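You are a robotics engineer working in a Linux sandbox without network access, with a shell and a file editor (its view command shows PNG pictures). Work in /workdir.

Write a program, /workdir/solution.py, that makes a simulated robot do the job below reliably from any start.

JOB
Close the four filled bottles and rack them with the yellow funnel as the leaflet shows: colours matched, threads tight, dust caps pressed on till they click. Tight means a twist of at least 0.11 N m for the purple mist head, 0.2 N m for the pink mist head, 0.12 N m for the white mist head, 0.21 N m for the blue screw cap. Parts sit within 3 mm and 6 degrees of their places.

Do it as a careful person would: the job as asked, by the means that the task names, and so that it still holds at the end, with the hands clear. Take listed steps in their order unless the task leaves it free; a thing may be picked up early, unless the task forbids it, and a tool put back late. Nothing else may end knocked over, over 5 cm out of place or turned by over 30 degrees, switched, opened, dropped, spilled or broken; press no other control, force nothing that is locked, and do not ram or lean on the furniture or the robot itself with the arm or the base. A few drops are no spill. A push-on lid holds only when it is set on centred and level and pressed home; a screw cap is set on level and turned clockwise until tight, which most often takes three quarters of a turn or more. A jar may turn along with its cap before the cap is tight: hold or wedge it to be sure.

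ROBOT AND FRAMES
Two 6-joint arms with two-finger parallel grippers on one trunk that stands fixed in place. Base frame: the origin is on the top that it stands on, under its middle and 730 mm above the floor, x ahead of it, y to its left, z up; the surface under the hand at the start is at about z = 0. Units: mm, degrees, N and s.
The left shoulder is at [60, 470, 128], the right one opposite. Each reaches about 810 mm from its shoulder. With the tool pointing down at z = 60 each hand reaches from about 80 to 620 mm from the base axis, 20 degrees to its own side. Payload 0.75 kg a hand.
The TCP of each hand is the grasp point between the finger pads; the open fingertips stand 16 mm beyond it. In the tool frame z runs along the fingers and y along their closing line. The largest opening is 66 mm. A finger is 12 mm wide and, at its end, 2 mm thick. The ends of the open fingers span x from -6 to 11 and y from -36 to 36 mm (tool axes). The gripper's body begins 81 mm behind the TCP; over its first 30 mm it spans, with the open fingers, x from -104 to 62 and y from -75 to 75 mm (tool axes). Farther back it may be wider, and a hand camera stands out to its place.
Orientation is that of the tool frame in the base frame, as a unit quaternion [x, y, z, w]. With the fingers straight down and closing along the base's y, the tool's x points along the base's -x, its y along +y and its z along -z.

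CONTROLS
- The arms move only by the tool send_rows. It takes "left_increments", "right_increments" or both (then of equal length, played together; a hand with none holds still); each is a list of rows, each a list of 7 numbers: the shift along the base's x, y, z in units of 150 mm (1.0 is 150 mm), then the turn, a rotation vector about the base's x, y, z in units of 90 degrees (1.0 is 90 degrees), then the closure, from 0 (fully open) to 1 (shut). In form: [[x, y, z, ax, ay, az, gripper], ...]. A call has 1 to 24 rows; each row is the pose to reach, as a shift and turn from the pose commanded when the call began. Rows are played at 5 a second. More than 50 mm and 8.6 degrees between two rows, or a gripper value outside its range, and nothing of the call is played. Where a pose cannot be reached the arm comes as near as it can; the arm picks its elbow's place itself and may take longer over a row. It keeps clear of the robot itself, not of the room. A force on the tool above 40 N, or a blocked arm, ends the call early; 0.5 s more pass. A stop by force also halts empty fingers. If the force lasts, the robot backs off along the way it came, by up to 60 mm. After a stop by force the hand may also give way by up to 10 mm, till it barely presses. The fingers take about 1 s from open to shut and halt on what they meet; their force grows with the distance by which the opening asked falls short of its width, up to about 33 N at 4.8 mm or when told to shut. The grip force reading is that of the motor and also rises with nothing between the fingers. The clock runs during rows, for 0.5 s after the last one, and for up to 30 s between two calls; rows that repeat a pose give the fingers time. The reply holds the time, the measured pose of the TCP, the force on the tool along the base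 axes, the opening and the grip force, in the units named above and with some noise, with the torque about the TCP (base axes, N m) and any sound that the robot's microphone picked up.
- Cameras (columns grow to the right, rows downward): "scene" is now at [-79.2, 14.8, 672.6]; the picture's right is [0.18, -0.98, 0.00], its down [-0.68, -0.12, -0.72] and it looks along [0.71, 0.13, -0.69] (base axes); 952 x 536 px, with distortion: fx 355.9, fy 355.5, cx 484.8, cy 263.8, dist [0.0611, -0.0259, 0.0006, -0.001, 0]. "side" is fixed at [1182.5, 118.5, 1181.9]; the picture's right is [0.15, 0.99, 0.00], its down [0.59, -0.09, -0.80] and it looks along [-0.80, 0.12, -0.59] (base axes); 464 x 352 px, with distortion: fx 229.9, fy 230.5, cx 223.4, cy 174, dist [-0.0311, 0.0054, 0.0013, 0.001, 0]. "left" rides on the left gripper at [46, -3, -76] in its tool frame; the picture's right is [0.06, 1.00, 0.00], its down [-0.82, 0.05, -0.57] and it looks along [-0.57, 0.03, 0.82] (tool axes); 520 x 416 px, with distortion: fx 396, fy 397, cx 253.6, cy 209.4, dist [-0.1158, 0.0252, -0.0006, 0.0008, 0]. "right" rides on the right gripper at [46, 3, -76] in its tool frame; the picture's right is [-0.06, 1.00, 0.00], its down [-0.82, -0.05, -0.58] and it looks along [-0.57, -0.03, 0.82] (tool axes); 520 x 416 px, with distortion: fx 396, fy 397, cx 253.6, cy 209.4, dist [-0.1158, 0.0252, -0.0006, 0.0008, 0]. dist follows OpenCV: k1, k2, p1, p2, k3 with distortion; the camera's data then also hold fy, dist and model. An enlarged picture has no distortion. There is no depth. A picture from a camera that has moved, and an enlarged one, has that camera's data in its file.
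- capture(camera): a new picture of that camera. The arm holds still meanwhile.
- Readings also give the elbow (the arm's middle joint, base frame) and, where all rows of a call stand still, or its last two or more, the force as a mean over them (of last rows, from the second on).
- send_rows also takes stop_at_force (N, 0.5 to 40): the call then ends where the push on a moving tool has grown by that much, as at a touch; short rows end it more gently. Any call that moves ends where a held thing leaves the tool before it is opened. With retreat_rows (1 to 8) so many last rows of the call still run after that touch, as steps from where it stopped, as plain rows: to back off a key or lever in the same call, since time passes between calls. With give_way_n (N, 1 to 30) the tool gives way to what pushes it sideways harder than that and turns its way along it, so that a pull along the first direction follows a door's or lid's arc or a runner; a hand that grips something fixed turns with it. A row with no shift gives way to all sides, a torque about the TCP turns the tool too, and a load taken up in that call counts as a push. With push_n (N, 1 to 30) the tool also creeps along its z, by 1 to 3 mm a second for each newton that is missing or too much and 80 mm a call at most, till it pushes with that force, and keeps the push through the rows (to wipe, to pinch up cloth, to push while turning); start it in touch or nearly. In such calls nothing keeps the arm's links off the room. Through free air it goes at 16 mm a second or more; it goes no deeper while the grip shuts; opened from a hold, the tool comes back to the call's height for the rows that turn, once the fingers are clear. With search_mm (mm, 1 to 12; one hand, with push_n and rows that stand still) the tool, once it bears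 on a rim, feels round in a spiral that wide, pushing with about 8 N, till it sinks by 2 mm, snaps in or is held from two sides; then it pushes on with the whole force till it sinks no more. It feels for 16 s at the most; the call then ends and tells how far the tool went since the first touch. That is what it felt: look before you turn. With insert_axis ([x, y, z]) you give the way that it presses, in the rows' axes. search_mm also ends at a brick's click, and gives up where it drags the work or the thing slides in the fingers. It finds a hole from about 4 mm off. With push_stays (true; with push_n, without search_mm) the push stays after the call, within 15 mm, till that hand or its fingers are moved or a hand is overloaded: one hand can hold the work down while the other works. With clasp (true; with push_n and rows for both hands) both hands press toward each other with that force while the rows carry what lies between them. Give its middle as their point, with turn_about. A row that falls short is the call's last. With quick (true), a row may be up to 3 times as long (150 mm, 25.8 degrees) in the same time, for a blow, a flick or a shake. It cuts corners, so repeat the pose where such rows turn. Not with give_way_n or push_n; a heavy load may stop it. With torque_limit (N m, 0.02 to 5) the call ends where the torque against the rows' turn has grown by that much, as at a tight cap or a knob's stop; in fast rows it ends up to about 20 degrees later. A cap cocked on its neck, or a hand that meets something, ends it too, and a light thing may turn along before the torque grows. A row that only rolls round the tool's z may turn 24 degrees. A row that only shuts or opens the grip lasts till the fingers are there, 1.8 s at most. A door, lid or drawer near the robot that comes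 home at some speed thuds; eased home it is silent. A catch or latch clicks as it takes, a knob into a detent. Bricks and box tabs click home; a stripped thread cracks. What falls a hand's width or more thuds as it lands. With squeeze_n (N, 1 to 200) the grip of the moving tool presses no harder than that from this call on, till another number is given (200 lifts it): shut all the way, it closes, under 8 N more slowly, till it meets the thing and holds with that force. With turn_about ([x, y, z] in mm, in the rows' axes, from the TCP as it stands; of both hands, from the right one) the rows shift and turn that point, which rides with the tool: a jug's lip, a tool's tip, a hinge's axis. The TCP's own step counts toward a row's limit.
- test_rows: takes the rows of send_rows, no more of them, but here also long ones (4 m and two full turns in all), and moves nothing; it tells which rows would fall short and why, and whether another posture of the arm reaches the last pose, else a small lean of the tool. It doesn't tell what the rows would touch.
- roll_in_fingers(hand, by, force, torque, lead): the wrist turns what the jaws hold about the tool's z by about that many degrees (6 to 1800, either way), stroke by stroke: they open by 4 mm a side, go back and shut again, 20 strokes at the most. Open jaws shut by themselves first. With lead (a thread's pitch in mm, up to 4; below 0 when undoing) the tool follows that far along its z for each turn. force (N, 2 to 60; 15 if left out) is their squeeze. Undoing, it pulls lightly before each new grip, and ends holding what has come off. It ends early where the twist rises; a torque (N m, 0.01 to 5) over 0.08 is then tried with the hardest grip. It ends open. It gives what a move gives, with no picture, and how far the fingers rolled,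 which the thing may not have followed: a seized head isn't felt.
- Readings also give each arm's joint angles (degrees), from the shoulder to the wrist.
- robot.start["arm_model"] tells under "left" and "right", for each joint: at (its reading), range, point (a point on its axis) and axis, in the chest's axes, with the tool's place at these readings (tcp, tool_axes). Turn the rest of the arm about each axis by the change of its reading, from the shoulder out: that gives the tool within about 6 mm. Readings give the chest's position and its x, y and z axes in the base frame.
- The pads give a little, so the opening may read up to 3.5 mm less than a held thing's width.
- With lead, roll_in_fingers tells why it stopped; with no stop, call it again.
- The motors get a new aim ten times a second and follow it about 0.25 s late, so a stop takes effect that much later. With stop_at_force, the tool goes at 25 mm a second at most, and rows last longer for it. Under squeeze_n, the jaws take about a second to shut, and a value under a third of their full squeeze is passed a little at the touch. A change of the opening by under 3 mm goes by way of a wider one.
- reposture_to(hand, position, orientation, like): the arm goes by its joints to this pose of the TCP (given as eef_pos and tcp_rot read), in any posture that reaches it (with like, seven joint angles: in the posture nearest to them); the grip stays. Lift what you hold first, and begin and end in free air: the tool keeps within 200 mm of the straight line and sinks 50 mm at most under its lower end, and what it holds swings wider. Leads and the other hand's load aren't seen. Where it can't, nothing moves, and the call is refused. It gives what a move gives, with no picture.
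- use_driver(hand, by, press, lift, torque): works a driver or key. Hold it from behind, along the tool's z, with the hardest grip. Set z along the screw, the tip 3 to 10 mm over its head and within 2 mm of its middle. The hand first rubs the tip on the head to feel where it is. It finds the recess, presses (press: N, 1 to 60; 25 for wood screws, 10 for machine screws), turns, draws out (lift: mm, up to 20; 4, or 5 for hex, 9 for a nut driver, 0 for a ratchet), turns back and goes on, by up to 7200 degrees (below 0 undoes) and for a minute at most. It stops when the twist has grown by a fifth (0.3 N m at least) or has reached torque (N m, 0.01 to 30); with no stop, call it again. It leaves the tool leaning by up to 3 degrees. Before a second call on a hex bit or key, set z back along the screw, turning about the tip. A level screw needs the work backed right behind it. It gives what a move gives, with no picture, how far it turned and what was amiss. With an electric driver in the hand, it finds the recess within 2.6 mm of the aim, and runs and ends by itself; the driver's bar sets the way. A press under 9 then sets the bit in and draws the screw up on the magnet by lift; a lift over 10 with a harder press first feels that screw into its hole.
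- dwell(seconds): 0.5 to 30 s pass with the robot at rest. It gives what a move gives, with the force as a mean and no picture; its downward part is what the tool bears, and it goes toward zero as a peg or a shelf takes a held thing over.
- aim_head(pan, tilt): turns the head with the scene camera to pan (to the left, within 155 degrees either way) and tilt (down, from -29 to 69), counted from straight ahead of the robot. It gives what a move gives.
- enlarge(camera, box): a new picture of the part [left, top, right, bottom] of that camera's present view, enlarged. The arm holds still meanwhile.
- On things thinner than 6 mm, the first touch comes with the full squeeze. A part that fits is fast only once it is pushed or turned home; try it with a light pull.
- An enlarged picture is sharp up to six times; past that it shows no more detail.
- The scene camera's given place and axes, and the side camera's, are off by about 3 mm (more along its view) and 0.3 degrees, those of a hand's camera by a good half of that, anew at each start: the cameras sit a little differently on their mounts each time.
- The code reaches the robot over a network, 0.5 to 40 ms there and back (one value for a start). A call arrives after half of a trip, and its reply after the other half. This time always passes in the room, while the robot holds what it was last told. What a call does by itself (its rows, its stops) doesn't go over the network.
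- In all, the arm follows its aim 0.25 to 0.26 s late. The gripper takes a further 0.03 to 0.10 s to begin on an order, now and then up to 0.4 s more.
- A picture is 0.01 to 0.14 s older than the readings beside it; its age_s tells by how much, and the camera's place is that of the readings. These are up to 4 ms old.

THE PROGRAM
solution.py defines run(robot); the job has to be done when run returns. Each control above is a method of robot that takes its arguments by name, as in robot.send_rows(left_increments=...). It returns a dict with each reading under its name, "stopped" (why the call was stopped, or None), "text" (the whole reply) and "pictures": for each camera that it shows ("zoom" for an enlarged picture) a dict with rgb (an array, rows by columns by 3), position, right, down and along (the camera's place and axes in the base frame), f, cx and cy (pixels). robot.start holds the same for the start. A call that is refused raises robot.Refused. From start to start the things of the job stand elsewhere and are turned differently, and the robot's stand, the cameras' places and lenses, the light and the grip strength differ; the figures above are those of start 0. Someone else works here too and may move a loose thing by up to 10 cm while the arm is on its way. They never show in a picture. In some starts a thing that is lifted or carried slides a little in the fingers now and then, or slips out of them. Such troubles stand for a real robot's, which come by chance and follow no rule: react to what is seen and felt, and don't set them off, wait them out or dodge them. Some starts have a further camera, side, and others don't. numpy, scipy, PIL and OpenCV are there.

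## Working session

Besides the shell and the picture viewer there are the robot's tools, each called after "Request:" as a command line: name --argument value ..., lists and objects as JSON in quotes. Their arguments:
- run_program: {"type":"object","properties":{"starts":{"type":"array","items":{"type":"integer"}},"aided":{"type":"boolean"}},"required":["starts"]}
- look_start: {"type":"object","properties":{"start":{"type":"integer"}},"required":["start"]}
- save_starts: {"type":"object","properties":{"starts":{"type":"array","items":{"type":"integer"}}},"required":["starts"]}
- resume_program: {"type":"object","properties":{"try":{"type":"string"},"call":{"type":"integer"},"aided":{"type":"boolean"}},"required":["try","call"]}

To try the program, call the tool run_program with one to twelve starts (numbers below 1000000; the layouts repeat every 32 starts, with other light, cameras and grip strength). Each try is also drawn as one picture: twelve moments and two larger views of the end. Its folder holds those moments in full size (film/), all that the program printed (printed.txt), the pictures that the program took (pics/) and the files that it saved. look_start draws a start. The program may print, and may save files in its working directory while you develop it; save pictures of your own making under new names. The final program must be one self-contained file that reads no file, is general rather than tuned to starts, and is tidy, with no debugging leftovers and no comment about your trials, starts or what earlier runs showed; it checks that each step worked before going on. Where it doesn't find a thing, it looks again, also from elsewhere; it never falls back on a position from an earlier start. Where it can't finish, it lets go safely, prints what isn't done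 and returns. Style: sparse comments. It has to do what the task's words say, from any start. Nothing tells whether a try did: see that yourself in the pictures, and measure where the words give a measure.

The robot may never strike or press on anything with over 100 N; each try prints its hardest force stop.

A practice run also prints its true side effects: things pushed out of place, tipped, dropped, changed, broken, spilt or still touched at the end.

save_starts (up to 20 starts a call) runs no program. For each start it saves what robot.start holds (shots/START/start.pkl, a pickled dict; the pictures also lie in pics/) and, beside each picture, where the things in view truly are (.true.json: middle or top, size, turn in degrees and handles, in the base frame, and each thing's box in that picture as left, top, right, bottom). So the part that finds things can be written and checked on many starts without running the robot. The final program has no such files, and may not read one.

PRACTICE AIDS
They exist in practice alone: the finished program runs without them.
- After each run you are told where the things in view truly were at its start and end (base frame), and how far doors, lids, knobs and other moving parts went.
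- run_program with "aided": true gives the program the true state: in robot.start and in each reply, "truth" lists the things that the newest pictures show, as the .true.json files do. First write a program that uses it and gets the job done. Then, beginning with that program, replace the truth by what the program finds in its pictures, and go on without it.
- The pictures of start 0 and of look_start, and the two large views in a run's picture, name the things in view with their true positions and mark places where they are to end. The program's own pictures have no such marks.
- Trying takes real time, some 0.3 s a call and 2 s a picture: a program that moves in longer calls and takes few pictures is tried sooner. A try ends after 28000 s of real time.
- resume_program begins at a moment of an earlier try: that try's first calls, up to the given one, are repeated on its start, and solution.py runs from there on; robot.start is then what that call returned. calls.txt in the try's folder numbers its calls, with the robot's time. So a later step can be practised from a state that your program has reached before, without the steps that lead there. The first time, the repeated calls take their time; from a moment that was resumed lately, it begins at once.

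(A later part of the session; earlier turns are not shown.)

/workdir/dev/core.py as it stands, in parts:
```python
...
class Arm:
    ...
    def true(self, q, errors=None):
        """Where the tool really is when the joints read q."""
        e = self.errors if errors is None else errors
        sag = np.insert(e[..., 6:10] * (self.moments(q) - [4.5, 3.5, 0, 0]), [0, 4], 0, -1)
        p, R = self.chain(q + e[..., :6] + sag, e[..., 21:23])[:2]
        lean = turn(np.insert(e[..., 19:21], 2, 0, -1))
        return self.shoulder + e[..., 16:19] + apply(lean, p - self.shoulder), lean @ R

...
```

```bash
cd /workdir && ls && cat build.sh && wc -l src/* dev/*.py
```

```text
__pycache__
build.sh
dev
pics
runs
shots
solution.py
src
start0
#!/bin/bash
cd /workdir; cat src/[0-8]*.py ${@:-src/99_run.py} > solution.py; cat src/[0-8]*.py > dev/core.py; python3 -m py_compile solution.py
   65 src/00_head.py
  138 src/10_arm.py
  218 src/20_view.py
  153 src/30_bot.py
   23 dev/cal1.py
   25 dev/cal2.py
   47 dev/cal3.py
   45 dev/cal4.py
   33 dev/cal5.py
  574 dev/core.py
   24 dev/geo.py
   24 dev/kin.py
   57 dev/lib0.py
   10 dev/mont.py
   13 dev/rec.py
   15 dev/t1.py
   61 dev/vis0.py
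   37 dev/x1.py
 1562 total
```

```bash
cd /workdir && cat src/00_head.py src/10_arm.py
```

```text
"""Racks and closes four bottles in the leaflet's order. Units: mm, radians, N."""
import cv2
import numpy as np
from scipy.spatial.transform import Rotation

UP = np.array([0.0, 0.0, 1.0])
DOWN = np.diag([-1.0, 1.0, -1.0])
rad = np.radians


class Trouble(Exception):
    """A step did not work."""


def norm(v):
    return np.linalg.norm(v, axis=-1)


def unit(v):
    v = np.asarray(v, float)
    return v / (norm(v)[..., None] + 1e-12)


def vec(*v):
    return np.array(v, float)


def flip(R):
    return np.swapaxes(R, -1, -2)


def apply(R, v):
    return (R @ np.asarray(v, float)[..., None])[..., 0]


def turn(w):
    w = np.array(w, float)
    return Rotation.from_rotvec(w.reshape(-1, 3)).as_matrix().reshape(w.shape + (3,))


def turn_of(R):
    return Rotation.from_matrix(R.reshape(-1, 3, 3)).as_rotvec().reshape(R.shape[:-1])


def about(axis, angle):
    angle = np.asarray(angle, float)
    i, j = (axis + 1) % 3, (axis + 2) % 3
    R = np.zeros(angle.shape + (3, 3))
    R[..., axis, axis] = 1
    R[..., i, i] = R[..., j, j] = np.cos(angle)
    R[..., j, i] = np.sin(angle)
    R[..., i, j] = -R[..., j, i]
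    return R


def swing(a, b):
    """The least rotation that takes direction a to direction b."""
    w = np.cross(a, b)
    return turn(unit(w) * np.arctan2(norm(w), np.sum(a * b, -1))[..., None])


def angle_between(a, b):
    return np.degrees(np.arccos(np.clip(np.sum(unit(a) * unit(b), -1), -1, 1)))


# ---------------------------------------------------------------- arms

JOINTS = [0, 1, 3, 4, 5, 6]
STICTION = rad([0.2, 1.0, 0.45, 0.15, 0.35, 0.25])
# Expected size of each error: joint zeros, sag, camera place and turn, shoulder place and tilt, links.
ERROR_SIZE = np.r_[rad([2, 2, 2, 4, 3, 4]), rad([0.15, 0.3, 1, 1]), [1.5] * 3, rad([0.2] * 3),
                   4, 4, 1, rad([0.2, 0.2]), 0.5, 0.5]


class Arm:
    """Kinematics of one arm, with the errors of its readings learnt from its camera."""

    def __init__(self, name, start):
        self.name = name
        model = start["arm_model"][name]
        point, axis = np.array(model["point"])[JOINTS], np.array(model["axis"])[JOINTS]
        at = rad(model["at"])[JOINTS]
        self.shoulder = point[1] + start["chest position"]
        self.upper = np.linalg.norm(point[2] - point[1])
        self.fore = np.linalg.norm(point[4] - point[2])
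        self.hand = np.linalg.norm(model["tcp"] - point[4])
        self.crank = np.arccos((point[2] - point[1])[2] / self.upper)
        self.crank *= np.sign(np.cross(UP, point[2] - point[1]) @ axis[1])
        self.crank -= at[1]
        self.limits = rad(model["range"])[JOINTS]
        self.errors = np.zeros(len(ERROR_SIZE))
        self.doubt = np.diag(ERROR_SIZE ** 2)
        self.sightings = []
        self.mounts = []
        self.closure = 0.0
        self.read(start)
        self.command = self.q.copy()
        self.note_mount(start["pictures"][name])

    def read(self, reply):
        self.read_p = np.array(reply[self.name + "_eef_pos"], float)
        self.read_R = Rotation.from_quat(reply[self.name + "_tcp_rot"]).as_matrix()
        self.q = self.solve(self.read_p, self.read_R)[0]
        self.gap = reply[self.name + "_finger_gap"]

    def note_mount(self, picture):
        axes = np.array([picture["right"], picture["down"], picture["along"]]).T
        self.mounts.append((self.read_R.T @ (picture["position"] - self.read_p), self.read_R.T @ axes))
        self.mount_p = np.mean([m[0] for m in self.mounts], 0)
        self.mount_R = Rotation.from_matrix([m[1] for m in self.mounts]).mean().as_matrix()

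    def chain(self, q, longer=np.zeros(2)):
        """Tool place and axes, elbow, wrist and the six joint axes for ideal joints."""
        R0 = about(2, q[..., 0])
        upper = apply(R0 @ about(1, q[..., 1] + self.crank), UP) * (self.upper + longer[..., :1])
        R2 = R0 @ about(1, q[..., 1] + q[..., 2])
        elbow = self.shoulder + upper
        wrist = elbow + R2[..., 2] * (self.fore + longer[..., 1:])
        R3 = R2 @ about(2, q[..., 3])
        R = R3 @ about(1, q[..., 4]) @ about(2, q[..., 5])
        axes = np.stack([R0[..., 2], R0[..., 1], R0[..., 1], R2[..., 2], R3[..., 1], R[..., 2]], -2)
        return wrist + R[..., 2] * self.hand, R, elbow, wrist, axes

    def solve(self, p, R):
        """Ideal joints for a tool pose, and how far (radians) they stay inside their limits."""
        w = p - R[..., 2] * self.hand - self.shoulder
        reach = (np.sum(w * w, -1) - self.upper ** 2 - self.fore ** 2) / (2 * self.upper * self.fore)
        bend = np.arccos(np.clip(reach, -1, 1))
        q0 = np.arctan2(w[..., 1], w[..., 0])
        q1 = (np.arctan2(norm(w[..., :2]), w[..., 2]) - self.crank
              - np.arctan2(self.fore * np.sin(bend), self.upper + self.fore * np.cos(bend)))
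        q2 = bend + self.crank
        M = flip(about(2, q0) @ about(1, q1 + q2)) @ R
        q = np.stack([q0, q1, q2, np.arctan2(M[..., 1, 2], M[..., 0, 2]),
                      np.arccos(np.clip(M[..., 2, 2], -1, 1)), np.arctan2(M[..., 2, 1], -M[..., 2, 0])], -1)
        room = np.minimum(q - self.limits[:, 0], self.limits[:, 1] - q).min(-1)
        return q, np.minimum(np.minimum(room, q[..., 4] - rad(15)), bend - rad(14))

    def moments(self, q):
        """Rough gravity torques on shoulder, elbow, forearm roll and wrist."""
        p, R, elbow, wrist, axes = self.chain(q)
        weights = [(8, (self.shoulder + elbow) / 2), (8.5, (elbow + wrist) / 2), (8.5, p + apply(R, [0, 0, -100]))]
        out = []
        for j, pivot, first in (1, self.shoulder, 0), (2, elbow, 1), (3, wrist, 2), (4, wrist, 2):
            out.append(sum(w * np.sum(np.cross(UP, c - pivot) * axes[..., j, :], -1) for w, c in weights[first:]))
        return np.stack(out, -1) / 1000

    def true(self, q, errors=None):
        """Where the tool really is when the joints read q."""
        e = self.errors if errors is None else errors
        sag = np.insert(e[..., 6:10] * (self.moments(q) - [4.5, 3.5, 0, 0]), [0, 4], 0, -1)
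        p, R = self.chain(q + e[..., :6] + sag, e[..., 21:23])[:2]
        lean = turn(np.insert(e[..., 19:21], 2, 0, -1))
        return self.shoulder + e[..., 16:19] + apply(lean, p - self.shoulder), lean @ R

    def camera(self, q, errors=None):
        e = self.errors if errors is None else errors
        p, R = self.true(q, e)
        return p + apply(R, self.mount_p + e[..., 10:13]), R @ turn(e[..., 13:16]) @ self.mount_R

    def pose(self):
        return self.true(self.q)

    def joints_for(self, p, R):
        """Readings at which the tool really is at this pose, and the room left to the limits."""
        aim_p, aim_R = p, R
        for _ in range(4):
            q, room = self.solve(aim_p, aim_R)
            got_p, got_R = self.true(q)
            aim_p, aim_R = self.chain(q)[:2]
            aim_p, aim_R = aim_p + p - got_p, R @ flip(got_R) @ aim_R
        q, room = self.solve(aim_p, aim_R)
        return q, np.where(norm(self.true(q)[0] - p) < 1, room, -1)

    def camera_slopes(self, q):
        steps = np.diag(ERROR_SIZE * 1e-2)[:, None]
        p, R = self.camera(q)
        dp, dR = self.camera(q, self.errors + steps)
        slopes = np.concatenate([dp - p, turn_of(dR @ flip(R))], -1) / (ERROR_SIZE * 1e-2)[:, None, None]
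        return p, R, slopes.transpose(1, 2, 0)

    def camera_doubt(self):
        J = self.camera_slopes(self.q[None])[2][0]
        return J @ self.doubt @ J.T

    def learn(self, p, R, information):
        """Refits the errors with one more measured camera pose."""
        slop = np.diag([0.3 ** 2] * 3 + [rad(0.06) ** 2] * 3)
        weight = np.linalg.solve(np.eye(6) + information @ slop, information)
        self.sightings.append((self.q, p, R, weight))
        q, seen_p, seen_R, weights = (np.array(v) for v in zip(*self.sightings))
        prior = np.diag(ERROR_SIZE ** -2.0)
        for step in range(5):
            p, R, J = self.camera_slopes(q)
            miss = np.concatenate([seen_p - p, turn_of(seen_R @ flip(R))], -1)
            misfit = np.einsum("ni,nij,nj->n", miss, weights, miss)
            if step < 2:
                misfit[-1] = 0
            JW = flip(J) @ (weights / (1 + misfit / 20)[:, None, None])
            self.doubt = np.linalg.inv((JW @ J).sum(0) + prior)
            self.errors = self.errors + self.doubt @ (apply(JW, miss).sum(0) - prior @ self.errors)
```

```bash
cd /workdir && cat src/20_view.py src/30_bot.py dev/rec.py dev/x1.py
```

```text
# ---------------------------------------------------------------- pictures and landmarks

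class View:
    """A picture with its camera's pose; R has the columns right, down and along."""

    def __init__(self, picture):
        self.rgb = np.asarray(picture["rgb"])
        self.p = np.array(picture["position"], float)
        self.R = Rotation.from_matrix(np.array([picture["right"], picture["down"], picture["along"]]).T).as_matrix()
        self.f = vec(picture["f"], picture.get("fy", picture["f"]))
        self.c = vec(picture["cx"], picture["cy"]) - 0.5
        self.dist = np.array(picture.get("dist", np.zeros(5)), float)
        self.size = vec(*self.rgb.shape[1::-1])
        self.grey = cv2.GaussianBlur(self.rgb.astype("f4").mean(2), (0, 0), 0.7)
        self.blocked = np.zeros(self.rgb.shape[:2], "f4")

    def pixel(self, X, p=None, R=None):
        Y = (X - (self.p if p is None else p)) @ (self.R if R is None else R)
        x, y = np.moveaxis(np.clip(Y[..., :2] / np.maximum(Y[..., 2:], 1), -1.6, 1.6), -1, 0)
        k1, k2, p1, p2 = self.dist[:4]
        r = x * x + y * y
        k = 1 + k1 * r + k2 * r * r
        return np.stack([x * k + 2 * p1 * x * y + p2 * (r + 2 * x * x),
                         y * k + p1 * (r + 2 * y * y) + 2 * p2 * x * y], -1) * self.f + self.c

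    def ray(self, u):
        K = np.array([[self.f[0], 0, self.c[0]], [0, self.f[1], self.c[1]], [0, 0, 1]])
        x = cv2.undistortPoints(np.reshape(u, (-1, 1, 2)).astype(float), K, self.dist)[:, 0]
        return unit(np.c_[x, np.ones(len(x))] @ self.R.T).reshape(np.shape(u)[:-1] + (3,))

    def at_height(self, u, z):
        d = self.ray(u)
        return self.p + d * ((z - self.p[2]) / np.minimum(d[..., 2], -1e-3))[..., None]

    def sees(self, u):
        return sample(self.blocked, u, 1.0) < 0.01


def sample(image, u, outside=np.nan):
    flat = u.reshape(-1, 2).astype("f4")
    count = len(flat)
    flat = np.concatenate([flat, np.zeros((-count % 512 + 512, 2), "f4")]).reshape(-1, 512, 2)
    out = cv2.remap(image, flat, None, cv2.INTER_LINEAR, borderMode=cv2.BORDER_CONSTANT, borderValue=(outside,) * 4)
    return out.reshape((-1,) + image.shape[2:])[:count].reshape(u.shape[:-1] + image.shape[2:])


def outline(x0, x1, y0, y1, z, step=5, bright=1):
    """Edge samples of a level rectangle: point, direction to the bright side, direction along."""
    out = []
    for x in np.arange(x0 + step / 2, x1, step):
        out += [((x, y0, z), (0, bright, 0), (1, 0, 0)), ((x, y1, z), (0, -bright, 0), (1, 0, 0))]
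    for y in np.arange(y0 + step / 2, y1, step):
        out += [((x0, y, z), (bright, 0, 0), (0, 1, 0)), ((x1, y, z), (-bright, 0, 0), (0, 1, 0))]
    return np.array(out, float)


class Fixture:
    """A rigid landmark that stands on the table: its edges and boxes in its own frame."""

    def __init__(self, edges, boxes):
        self.own_edges = np.concatenate(edges)
        self.boxes = [(vec(*b[::2]), vec(*b[1::2])) for b in boxes]
        self.place(np.zeros(3))

    def place(self, pose):
        self.pose = pose
        self.p, self.R = vec(pose[0], pose[1], 0), about(2, pose[2])
        self.edges = self.own_edges @ self.R.T
        self.edges[:, 0] += self.p

    def point(self, *own):
        return self.p + self.R @ vec(*own)

    def own(self, X):
        return (X - self.p) @ self.R

    def distance(self, X):
        X = self.own(X)
        gaps = [np.maximum(lo - X, X - hi) for lo, hi in self.boxes]
        return np.min([norm(np.maximum(g, 0)) + np.minimum(g.max(-1), 0) for g in gaps], 0)

    def hides(self, X, eye, margin=0.0):
        X = self.own(X)
        d = self.own(eye) - X + 1e-9
        hidden = np.zeros(X.shape[:-1], bool)
        for lo, hi in self.boxes:
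            a, b = (lo - margin - X) / d, (hi + margin - X) / d
            enter, leave = np.minimum(a, b).max(-1), np.maximum(a, b).min(-1)
            hidden |= (enter < leave) & (leave > 0) & (enter < 1)
        return hidden


def make_rack():
    labels = [outline(-36, -24, y - 15, y + 15, 32, 4, -1) for y in (50, -12, -78)]
    return Fixture([outline(-40, 40, -165, 165, 32)] + labels, [(-40, 40, -165, 165, 0, 32)])


def make_board():
    edges = [outline(-74.5, 74.5, -219.7, 219.7, 7.4, 6), outline(22, 58, -210, 30, 93.8)]
    return Fixture(edges, [(-75, 75, -220, 220, 0, 8), (22, 58, -210, 30, 82, 94),
                           (22, 58, 22, 30, 0, 82), (22, 58, -210, -202, 0, 82)])


def edge_normals(view, edges, p=None, R=None):
    X, bright, along = edges[:, 0], edges[:, 1], edges[:, 2]
    u = view.pixel(X, p, R)
    n = unit((view.pixel(X + along, p, R) - u)[:, ::-1] * (1, -1))
    return u, n * np.sign(np.sum((view.pixel(X + bright, p, R) - u) * n, 1))[:, None]


def peak(slope, steps, reach, cap):
    """Offset and height of the best peak in each row of slope."""
    slope = np.nan_to_num(slope, nan=1e6)
    is_peak = (slope[:, 1:-1] >= slope[:, 2:]) & (slope[:, 1:-1] > slope[:, :-2]) & (slope[:, 1:-1] < 1e5)
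    worth = np.minimum(slope, cap)[:, 1:-1] * np.exp(-0.5 * (steps[1:-1] / reach) ** 2)
    i = np.argmax(np.where(is_peak, worth, -1), 1) + 1
    rows = np.arange(len(slope))
    a, b, c = slope[rows, i - 1], slope[rows, i], slope[rows, i + 1]
    shift = np.clip(0.5 * (a - c) / np.minimum(a - 2 * b + c, -1e-6), -1, 1)
    return steps[i] + shift * (steps[1] - steps[0]), np.where(is_peak[rows, i - 1], b, 0)


def edge_offsets(view, u, n, reach):
    steps = np.arange(-reach - 1, reach + 1.01, 0.5)
    profile = sample(view.grey, u[:, None] + n[:, None] * steps[:, None])
    level = np.nan_to_num(profile, nan=255).mean(1, keepdims=True) + 20
    offset, height = peak((profile[:, 2:] - profile[:, :-2]) / level, steps[1:-1], reach, 0.2)
    return offset, (height > 0.025) & view.sees(u + n * offset[:, None])


def robust_step(J, offset, scale, prior, pull, noise):
    step = np.zeros(J.shape[1])
    for _ in range(6):
        miss = offset - J @ step
        JW = J.T / (1 + (miss / scale) ** 2) ** 2 / noise ** 2
        step = np.linalg.solve(JW @ J + prior, JW @ offset + prior @ pull)
    return step, JW @ J, miss


def gradients(grey, blur):
    soft = cv2.GaussianBlur(np.log(grey + 25), (0, 0), blur)
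    return np.dstack([cv2.Sobel(soft, cv2.CV_32F, 1, 0), cv2.Sobel(soft, cv2.CV_32F, 0, 1)]) / 8


def search_turn(view, edges):
    """The turn of the camera, up to some degrees, that best lays the edges on the picture."""
    slope = gradients(view.grey, 2) * (1 - view.blocked[..., None])
    u, n = edge_normals(view, edges)
    near = np.flatnonzero((u > -60).all(1) & (u < view.size + 60).all(1))[::3]
    grid = rad(np.arange(-8, 8.1, 0.6))
    best = -1, view.R
    for roll in rad(np.arange(-9, 9.1, 1.5)):
        R = view.R @ turn([(x, y, roll) for x in grid for y in grid])
        score = np.clip(np.sum(sample(slope, view.pixel(edges[near, 0], None, R), 0) * n[near], 2), -0.02, 0.04).sum(1)
        if score.max() > best[0]:
            best = score.max(), R[score.argmax()]
    return best[1]


def locate_camera(view, edges, doubt, reaches):
    """Moves the view's camera till the edges fit; gives the information gained and how many fit."""
    prior, moved = np.linalg.inv(doubt), np.zeros(6)
    for reach in reaches:
        u, n = edge_normals(view, edges)
        offset, good = edge_offsets(view, u, n, reach)
        steps = np.diag([0.1] * 3 + [1e-3] * 3)
        shifted = view.pixel(edges[good, 0], view.p + steps[:, None, :3], turn(steps[:, 3:]) @ view.R)
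        J = np.sum((shifted - u[good]) * n[good], 2).T / np.diag(steps)
        step, information, miss = robust_step(J, offset[good], reach / 4, prior, -moved, 1.0)
        moved += step
        view.p, view.R = view.p + step[:3], turn(step[3:]) @ view.R
    return information, np.sum(np.abs(miss) < 0.6), view.sees(u).sum()


def search_fixture(view, fixture, z):
    """Coarse pose of a fixture from its edges at about height z, anywhere within the arms' reach."""
    cell = 2.5
    x, y = np.meshgrid(np.arange(-100, 850, cell), np.arange(-750, 750, cell), indexing="ij")
    flat = sample(view.grey, view.pixel(np.stack([x, y, np.full_like(x, z)], -1)), 0)
    slope = gradients(flat, 1.2)
    slope = slope / np.maximum(norm(slope)[..., None], 0.04)
    edges = fixture.own_edges[np.abs(fixture.own_edges[:, 0, 2] - z) < 2]
    best = -1, None
    for yaw in rad(np.arange(-30, 30.1, 1.5)):
        turned = edges @ about(2, yaw).T
        pattern = np.zeros((201, 201, 2), "f4")
        i, j = (np.round(turned[:, 0, :2] / cell).astype(int) + 100).T
        pattern[i, j] = turned[:, 1, 1::-1]
        score = cv2.matchTemplate(slope, pattern, cv2.TM_CCORR) / len(edges)
        i, j = np.unravel_index(score.argmax(), score.shape)
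        if score[i, j] > best[0]:
            best = score[i, j], vec(x[i + 100, 0], y[0, j + 100], yaw)
    return best


def fit_fixtures(view, fixtures, reaches, camera_size=(3, rad(0.3))):
    """Refines the fixtures' poses and the camera together; gives the share of each one's edges that fit."""
    sizes = np.r_[[camera_size[0]] * 3, [camera_size[1]] * 3, [20, 20, 0.2] * len(fixtures)]
    owner = np.concatenate([[k] * len(f.edges) for k, f in enumerate(fixtures)])
    moved = np.zeros(len(sizes))
    for reach in reaches:
        edges = np.concatenate([f.edges for f in fixtures])
        X = edges[:, 0]
        u, n = edge_normals(view, edges)
        offset, good = edge_offsets(view, u, n, reach)
        columns = [view.pixel(X, view.p + e[:3], turn(e[3:]) @ view.R) for e in np.diag(sizes[:6] * 0.01)]
        for k, f in enumerate(fixtures):
            for shift in (0.2, 0, 0), (0, 0.2, 0), np.cross(UP, X - f.p) * 0.002:
                columns.append(view.pixel(X + (owner == k)[:, None] * shift))
        J = np.sum((np.array(columns) - u) * n, 2).T / (sizes * 0.01)
        step, _, miss = robust_step(J[good], offset[good], reach / 4, np.diag(sizes ** -2.0), -moved, 1.0)
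        moved += step
        view.p, view.R = view.p + step[:3], turn(step[3:6]) @ view.R
        for k, f in enumerate(fixtures):
            f.place(f.pose + step[6 + 3 * k:9 + 3 * k])
    return [np.sum((np.abs(miss) < 0.8) & (owner[good] == k)) / len(f.edges) for k, f in enumerate(fixtures)]


# ---------------------------------------------------------------- moving and looking

def line(p0, R0, p1, R1, step=8.0):
    w = turn_of(R1 @ R0.T)
    k = np.linspace(0, 1, int(max(norm(p1 - p0) / step, norm(w) / rad(step / 3))) + 2)[1:, None]
    return p0 + (p1 - p0) * k, turn(w * k) @ R0


class Bot:
    """The robot's controls in terms of true poses."""

    def __init__(self, robot):
        self.robot = robot
        self.reply = robot.start
        self.left, self.right = self.arms = [Arm(name, robot.start) for name in ("left", "right")]
        self.rack, self.board = make_rack(), make_board()
        self.fixtures = [self.rack, self.board]
        self.heard = []
        self.scene = None

    def call(self, control, **arguments):
        self.reply = reply = getattr(self.robot, control)(**arguments)
        for arm in self.arms:
            if arm.name + "_eef_pos" in reply:
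                arm.read(reply)
        return reply

    def other(self, arm):
        return self.left if arm is self.right else self.right

    def send(self, arm, commands, hold=0, **options):
        """Plays joint commands as rows; gives the reason for a stop, if any."""
        commands = np.array(list(commands) + [commands[-1]] * hold)
        for part in np.array_split(commands, -(-len(commands) // 24)):
            p0, R0 = arm.chain(arm.command)[:2]
            p, R = arm.chain(part)[:2]
            w = turn_of(R @ R0.T)
            for k in range(1, len(w)):
                other_way = w[k] - 2 * np.pi * unit(w[k])
                if norm(other_way - w[k - 1]) < norm(w[k] - w[k - 1]):
                    w[k] = other_way
            rows = np.c_[(p - p0) / 150, w / (np.pi / 2), np.full(len(p), arm.closure)]
            before = arm.q
            stopped = self.call("send_rows", **{arm.name + "_increments": rows.tolist()}, **options)["stopped"]
            arm.command = part[-1]
            if stopped:
                arm.command = arm.q.copy()
                return stopped
        return None

    def follow(self, arm, path, speed=200.0, hold=0, free=True, **options):
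        """Moves along a path of joint readings, leading each joint by its friction."""
        path = np.vstack([arm.q, path])
        lead, slack = [np.clip(arm.command - arm.q, -STICTION, STICTION)], np.zeros(6)
        for change in np.diff(path, axis=0):
            slack = np.where(slack * change < 0, change, slack + change)
            lead.append(np.where(np.abs(slack) > rad(0.08), STICTION * np.sign(slack), lead[-1]))
        commands = path + lead
        commands[0] = arm.command
        p, R = arm.chain(commands)[:2]
        cost = np.maximum(norm(np.diff(p, axis=0)) / min(speed / 5, 45),
                          norm(turn_of(R[1:] @ flip(R[:-1]))) / rad(min(2 + speed / 25, 8)))
        along = np.r_[0, np.cumsum(cost + 1e-6)]
        count = int(np.ceil(along[-1]))
        marks = np.linspace(0, 1, count + 1)[1:] if count < 3 else np.arange(0.5, count + 1).clip(0, count) / count
        rows = np.array([np.interp(marks * along[-1], along, c) for c in commands.T]).T
        before = arm.q
        stopped = self.send(arm, rows, hold, **options)
        if free and not stopped:
            moved = (np.abs(arm.q - before) > rad(0.25)) & (np.abs(lead[-1]) == STICTION)
            arm.command = np.where(moved, arm.q + lead[-1], arm.command)
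        return stopped

    def straight(self, arm, p, R, speed=200.0, hold=0, **options):
        path, room = arm.joints_for(*line(*arm.pose(), p, R))
        if room[-1] < 0 or np.abs(np.diff(np.vstack([arm.q, path]), axis=0)).max() > rad(25):
            raise Trouble("the %s hand cannot move straight there" % arm.name)
        return self.follow(arm, path, speed, hold, **options)

    def settle(self, arm, p, R, within=0.8, tries=3, beyond=0.0):
        """Corrects the pose till the point 'beyond' past the grasp point is within the tolerance."""
        q = arm.joints_for(p, R)[0]
        for _ in range(tries):
            now_p, now_R = arm.pose()
            if norm(now_p - p + (now_R - R)[:, 2] * beyond) < within and norm(turn_of(now_R @ R.T)) < rad(1):
                return
            self.follow(arm, q[None], hold=1)

    def look(self, arm, box=None):
        """A picture by a hand's camera, placed by the landmarks that it shows."""
        if box is None:
            picture = self.call("capture", camera=arm.name)["pictures"][arm.name]
        else:
            picture = self.call("enlarge", camera=arm.name, box=box)["pictures"]["zoom"]
        arm.note_mount(picture)
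        view = View(picture)
        view.p, view.R = arm.camera(arm.q)
        view.arm, view.tool = arm, arm.pose()
        view.blocked = finger_mask(view, arm)
        edges = np.concatenate([f.edges for f in self.fixtures])
        edges = edges[~np.any([f.hides(edges[:, 0], view.p, -1.5) for f in self.fixtures], 0)]
        doubt = arm.camera_doubt() * 2 + np.diag([0.5 ** 2] * 3 + [rad(0.15) ** 2] * 3)
        unsure = np.sqrt(np.diag(doubt)[3:].max()) * view.f[0]
        if unsure > 8 and box is None:
            view.R = search_turn(view, edges)
        information, fitting, expected = locate_camera(view, edges, doubt, (10, 6, 4, 3, 2)[0 if unsure > 3 else 1:])
        view.fit = fitting, expected
        view.information = information
        if fitting > 40 and fitting > 0.4 * expected:
            arm.learn(view.p, view.R, information)
        else:
            view.p, view.R = arm.camera(arm.q)
        return view

    def overview(self, centre, width):
        """An enlarged scene picture of about this width (mm) round a point."""
        base = self.scene
        half = np.clip(base.f[0] * width / 2 / ((centre - base.p) @ base.R[:, 2]), 79, base.size[0] / 2 - 1)
        half = vec(half, half * base.size[1] / base.size[0])
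        middle = np.clip(base.pixel(centre), half, base.size - half)
        box = [int(v) for v in np.r_[middle - half, middle + half]]
        view = View(self.call("enlarge", camera="scene", box=box)["pictures"]["zoom"])
        view.p, view.R, view.arm = base.p, base.R, None
        return view

    def find_fixtures(self):
        self.call("aim_head", pan=-15, tilt=55)
        self.call("dwell", seconds=0.5)
        self.scene = View(self.call("capture", camera="scene")["pictures"]["scene"])
        for fixture, z in (self.rack, 32), (self.board, 7.4):
            score, pose = search_fixture(self.scene, fixture, z)
            fixture.place(pose)
        view = self.overview((self.rack.p + self.board.p) / 2 + (20, 0, 20), 800)
        shares = fit_fixtures(view, self.fixtures, (10, 6, 3, 2, 2))
        self.scene.p, self.scene.R = view.p, view.R
        return view, shares


def finger_mask(view, arm):
    p, R = view.tool
    mask = np.zeros(view.rgb.shape[:2], "u1")
    g = arm.gap / 2
    for side in -1, 1:
        corners = vec(*[(x, side * (g + y), z) for x, y, z in
                        [(8, -1.5, 18), (-8, -1.5, 18), (8, 5, 18), (14, -1.5, -25), (-16, -1.5, -25), (14, 22, -25),
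                         (16, -1.5, -55), (-25, -1.5, -55), (16, 30, -55)]])
        along = np.linspace(0, 1, 6)[:, None, None, None]
        points = (corners[:, None] * along + corners * (1 - along)).reshape(-1, 3)
        hull = cv2.convexHull(view.pixel(p + points @ R.T).clip(-2e4, 2e4).astype("i4"))
        cv2.fillConvexPoly(mask, hull, 1)
    return mask.astype("f4")


import pickle, time
def strip(r): return {k:(v if k!='pictures' else {c:{a:b for a,b in p.items() if a!='rgb'} for c,p in v.items()}) for k,v in r.items()}
class Rec:
    """dev only: logs every call so that a run can be replayed offline"""
    def __init__(s,robot): s.robot=robot; s.start=robot.start; s.log=[]; s.Refused=robot.Refused; s.truth={}; s.note(robot.start)
    def note(s,r):
        for t in r.get('truth',[]): s.truth[t['name']]=t
    def __getattr__(s,name):
        def f(**kw):
            r=getattr(s.robot,name)(**kw); s.log.append((name,kw,strip(r))); s.note(r); return r
        return f
    def save(s,extra=None): pickle.dump((strip(s.start),s.log,extra),open('log.pkl','wb'))
np.set_printoptions(suppress=True,linewidth=200,precision=2)
def run(robot):
    robot=Rec(robot); B=Bot(robot); out=[]
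    L,R_=B.left,B.right
    B.straight(L,vec(330,400,300),DOWN); B.straight(R_,vec(280,-500,330),DOWN)
    v,sh=B.find_fixtures(); print(sh,B.rack.pose,B.board.pose)
    rng=np.random.default_rng(1)
    for arm in (R_,L):
        n=0
        while n<(20 if arm is R_ else 14):
            tgt=B.rack.p+[rng.uniform(0,200),rng.uniform(-140,140) if arm is R_ else rng.uniform(0,160),30]
            yaw=rng.uniform(-40,170) if arm is R_ else rng.uniform(-170,20)
            k=1 if n<4 else 2
            R=about(2,rad(yaw))@about(1,rad(rng.uniform(-10,20)*k))@about(0,rad(rng.uniform(-20,20)*k))@DOWN
            P=tgt-R@np.array([-.5,0,.86])*rng.uniform(260,380)-R@[46,0,-76]
            if not(190<P[2]<360 and 170<P[0]<460): continue
            q,room=arm.joints_for(P,R)
            if room<rad(8) or np.abs(q-arm.q).max()>rad(70): continue
            path=arm.q+(q-arm.q)*np.linspace(0,1,30)[1:,None]
            if arm.chain(path)[0][:,2].min()<185 or arm.chain(path)[3][:,2].min()<200 or arm.chain(path)[3][:,0].min()<130: continue
            st=B.follow(arm,path,hold=1); e1=arm.pose()[0]-P
            B.settle(arm,P,R,0.1,1); e2=arm.pose()[0]-P
            B.settle(arm,P,R,0.1,1); e3=arm.pose()[0]-P
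            p0,R0=arm.camera(arm.q); t=time.time(); v=B.look(arm); n+=1
            print(arm.name,st,'e',e1,e2,e3,'fit',v.fit,'pred',v.p-p0,np.degrees(turn_of(v.R@R0.T)),'%.1f'%(time.time()-t))
        print(np.degrees(arm.errors[:10]),arm.errors[10:13],np.degrees(arm.errors[13:16]),arm.errors[16:19],np.degrees(arm.errors[19:21]),arm.errors[21:])
        out.append((arm.sightings,arm.mount_p,arm.mount_R))
        q=arm.joints_for(vec(280,-500 if arm is R_ else 500,330),DOWN)[0]
        B.follow(arm,arm.q+(q-arm.q)*np.linspace(0,1,30)[1:,None])
    if abs(robot.start['left_eef_pos'][2]-293.5)<1:
        for yaw,g in ((0,0),(90,0),(0,.7),(90,.7),(180,.7)):
            P=vec(330,-120,330); z=-B.scene.R[:,1]; d=unit(P-B.scene.p); z=unit(-UP+d*(d@UP)); y=np.cross(z,-d)
            R=np.array([-d,y,z]).T@about(2,rad(yaw-360*(yaw>100))); 
            q,room=R_.joints_for(P,R); print(room)
            if room<0: continue
            R_.closure=g; B.follow(R_,R_.q+(q-R_.q)*np.linspace(0,1,30)[1:,None],hold=3)
            v=B.overview(P-z*60,420); pickle.dump((v.rgb,v.p,v.R,v.f,v.c,R_.pose(),R_.gap),open(f'grip{yaw}_{g}.pkl','wb'))
    robot.save(out)
```

View /workdir/start0/pics/000_scene.png

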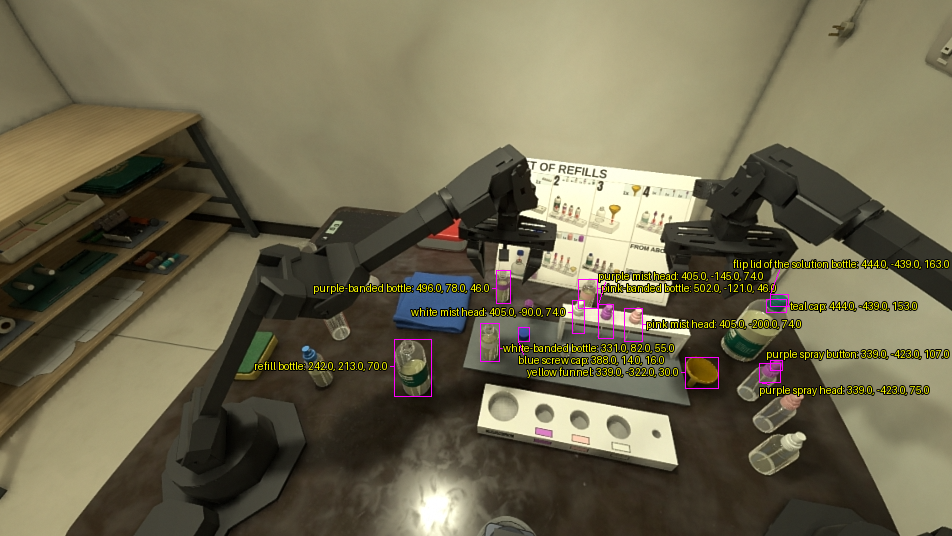

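```bash
cd /workdir && ls runs/ runs/007_start0 runs/007_start0/pics | head -120; python3 -c "
import json
d=json.load(open('shots/0/pics/000_scene.true.json')) if True else 0
print(json.dumps(d)[:5000])"; ls shots/0 shots/0/pics
```

```text
runs/:
003_start5
004_start5
005_start20
005_start24
005_start30
005_start5
006_start30
006_start5
007_start10
007_start16
007_start21
007_start30
007_start5
007_start6
{"time_s": 0.0, "things": [{"name": "yellow funnel", "centre": [339.0, -322.0, 30.0], "size": [52.0, 52.0, 60.0], "yaw": -82.0, "tilt": 0, "foot_top_z": [0.0, 60.0], "box": [685, 357, 718, 388]}, {"name": "purple-banded bottle", "centre": [496.0, 78.0, 46.0], "size": [32.0, 32.0, 92.0], "yaw": -45.0, "tilt": 0, "foot_top_z": [0.0, 93.0], "box": [496, 270, 510, 303]}, {"name": "pink-banded bottle", "centre": [502.0, -121.0, 46.0], "size": [32.0, 32.0, 92.0], "yaw": -4.0, "tilt": 0, "foot_top_z": [0.0, 93.0], "box": [578, 279, 597, 308]}, {"name": "white-banded bottle", "centre": [331.0, 82.0, 55.0], "size": [38.0, 38.0, 94.0], "yaw": -112.0, "tilt": 0, "foot_top_z": [8.0, 103.0], "box": [480, 323, 499, 361]}, {"name": "refill bottle", "centre": [242.0, 213.0, 70.0], "size": [54.0, 54.0, 140.0], "yaw": -116.0, "tilt": 0, "foot_top_z": [0.0, 140.0], "box": [394, 339, 431, 396]}, {"name": "purple mist head", "centre": [405.0, -145.0, 74.0], "size": [21.0, 21.0, 105.0], "yaw": -90.0, "tilt": 0, "foot_top_z": [22.0, 127.0], "box": [598, 304, 613, 338]}, {"name": "purple dust cap", "centre": [475.0, 10.0, 11.0], "size": [19.0, 19.0, 22.0], "yaw": -102.0, "tilt": 0, "foot_top_z": [0.0, 23.0]}, {"name": "pink mist head", "centre": [405.0, -200.0, 74.0], "size": [21.0, 21.0, 105.0], "yaw": -90.0, "tilt": 0, "foot_top_z": [22.0, 127.0], "box": [624, 308, 642, 341]}, {"name": "pink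 dust cap", "centre": [478.0, -177.0, 11.0], "size": [19.0, 19.0, 22.0], "yaw": 31.0, "tilt": 0, "foot_top_z": [0.0, 23.0]}, {"name": "white mist head", "centre": [405.0, -90.0, 74.0], "size": [21.0, 21.0, 105.0], "yaw": -90.0, "tilt": 0, "foot_top_z": [22.0, 127.0], "box": [572, 300, 584, 333]}, {"name": "white dust cap", "centre": [359.0, -77.0, 19.0], "size": [19.0, 19.0, 22.0], "yaw": 100.0, "tilt": 0, "foot_top_z": [8.0, 31.0]}, {"name": "blue screw cap", "centre": [388.0, 14.0, 16.0], "size": [26.0, 26.0, 15.0], "yaw": -16.0, "tilt": 0, "foot_top_z": [8.0, 23.0], "box": [518, 327, 529, 341]}, {"name": "purple spray button", "centre": [339.0, -423.0, 107.0], "handles": [[339.0, -423.0, 113.0]], "moves": "slides", "axis": [0.0, 0.0, -1.0], "now": -0.0, "shut_open": [0.0, 5.0], "box": [770, 360, 782, 370]}, {"name": "flip lid of the solution bottle", "centre": [444.0, -439.0, 163.0], "handles": [[449.0, -426.0, 160.0]], "moves": "turns", "axis": [0.94, -0.34, 0.0], "pivot": [440.0, -451.0, 158.0], "now": -0.0, "shut_open": [0.0, 150.0], "box": [770, 294, 788, 306]}, {"name": "teal cap", "centre": [444.0, -439.0, 153.0], "size": [26.0, 26.0, 20.0], "yaw": 160.0, "tilt": 0, "foot_top_z": [143.0, 163.0], "box": [766, 299, 786, 312]}, {"name": "purple spray head", "centre": [339.0, -423.0, 75.0], "size": [21.0, 21.0, 51.0], "yaw": -30.0, "tilt": 0, "foot_top_z": [50.0, 101.0], "box": [759, 363, 780, 382]}]}
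shots/0:
pics
start.pkl

shots/0/pics:
000_left.json
000_left.png
000_left.true.json
000_right.json
000_right.png
000_right.true.json
000_scene.json
000_scene.png
000_scene.true.json
000_side.json
000_side.png
000_side.true.jsonls: cannot access 'runs/007_start0': No such file or directory
ls: cannot access 'runs/007_start0/pics': No such file or directory
```

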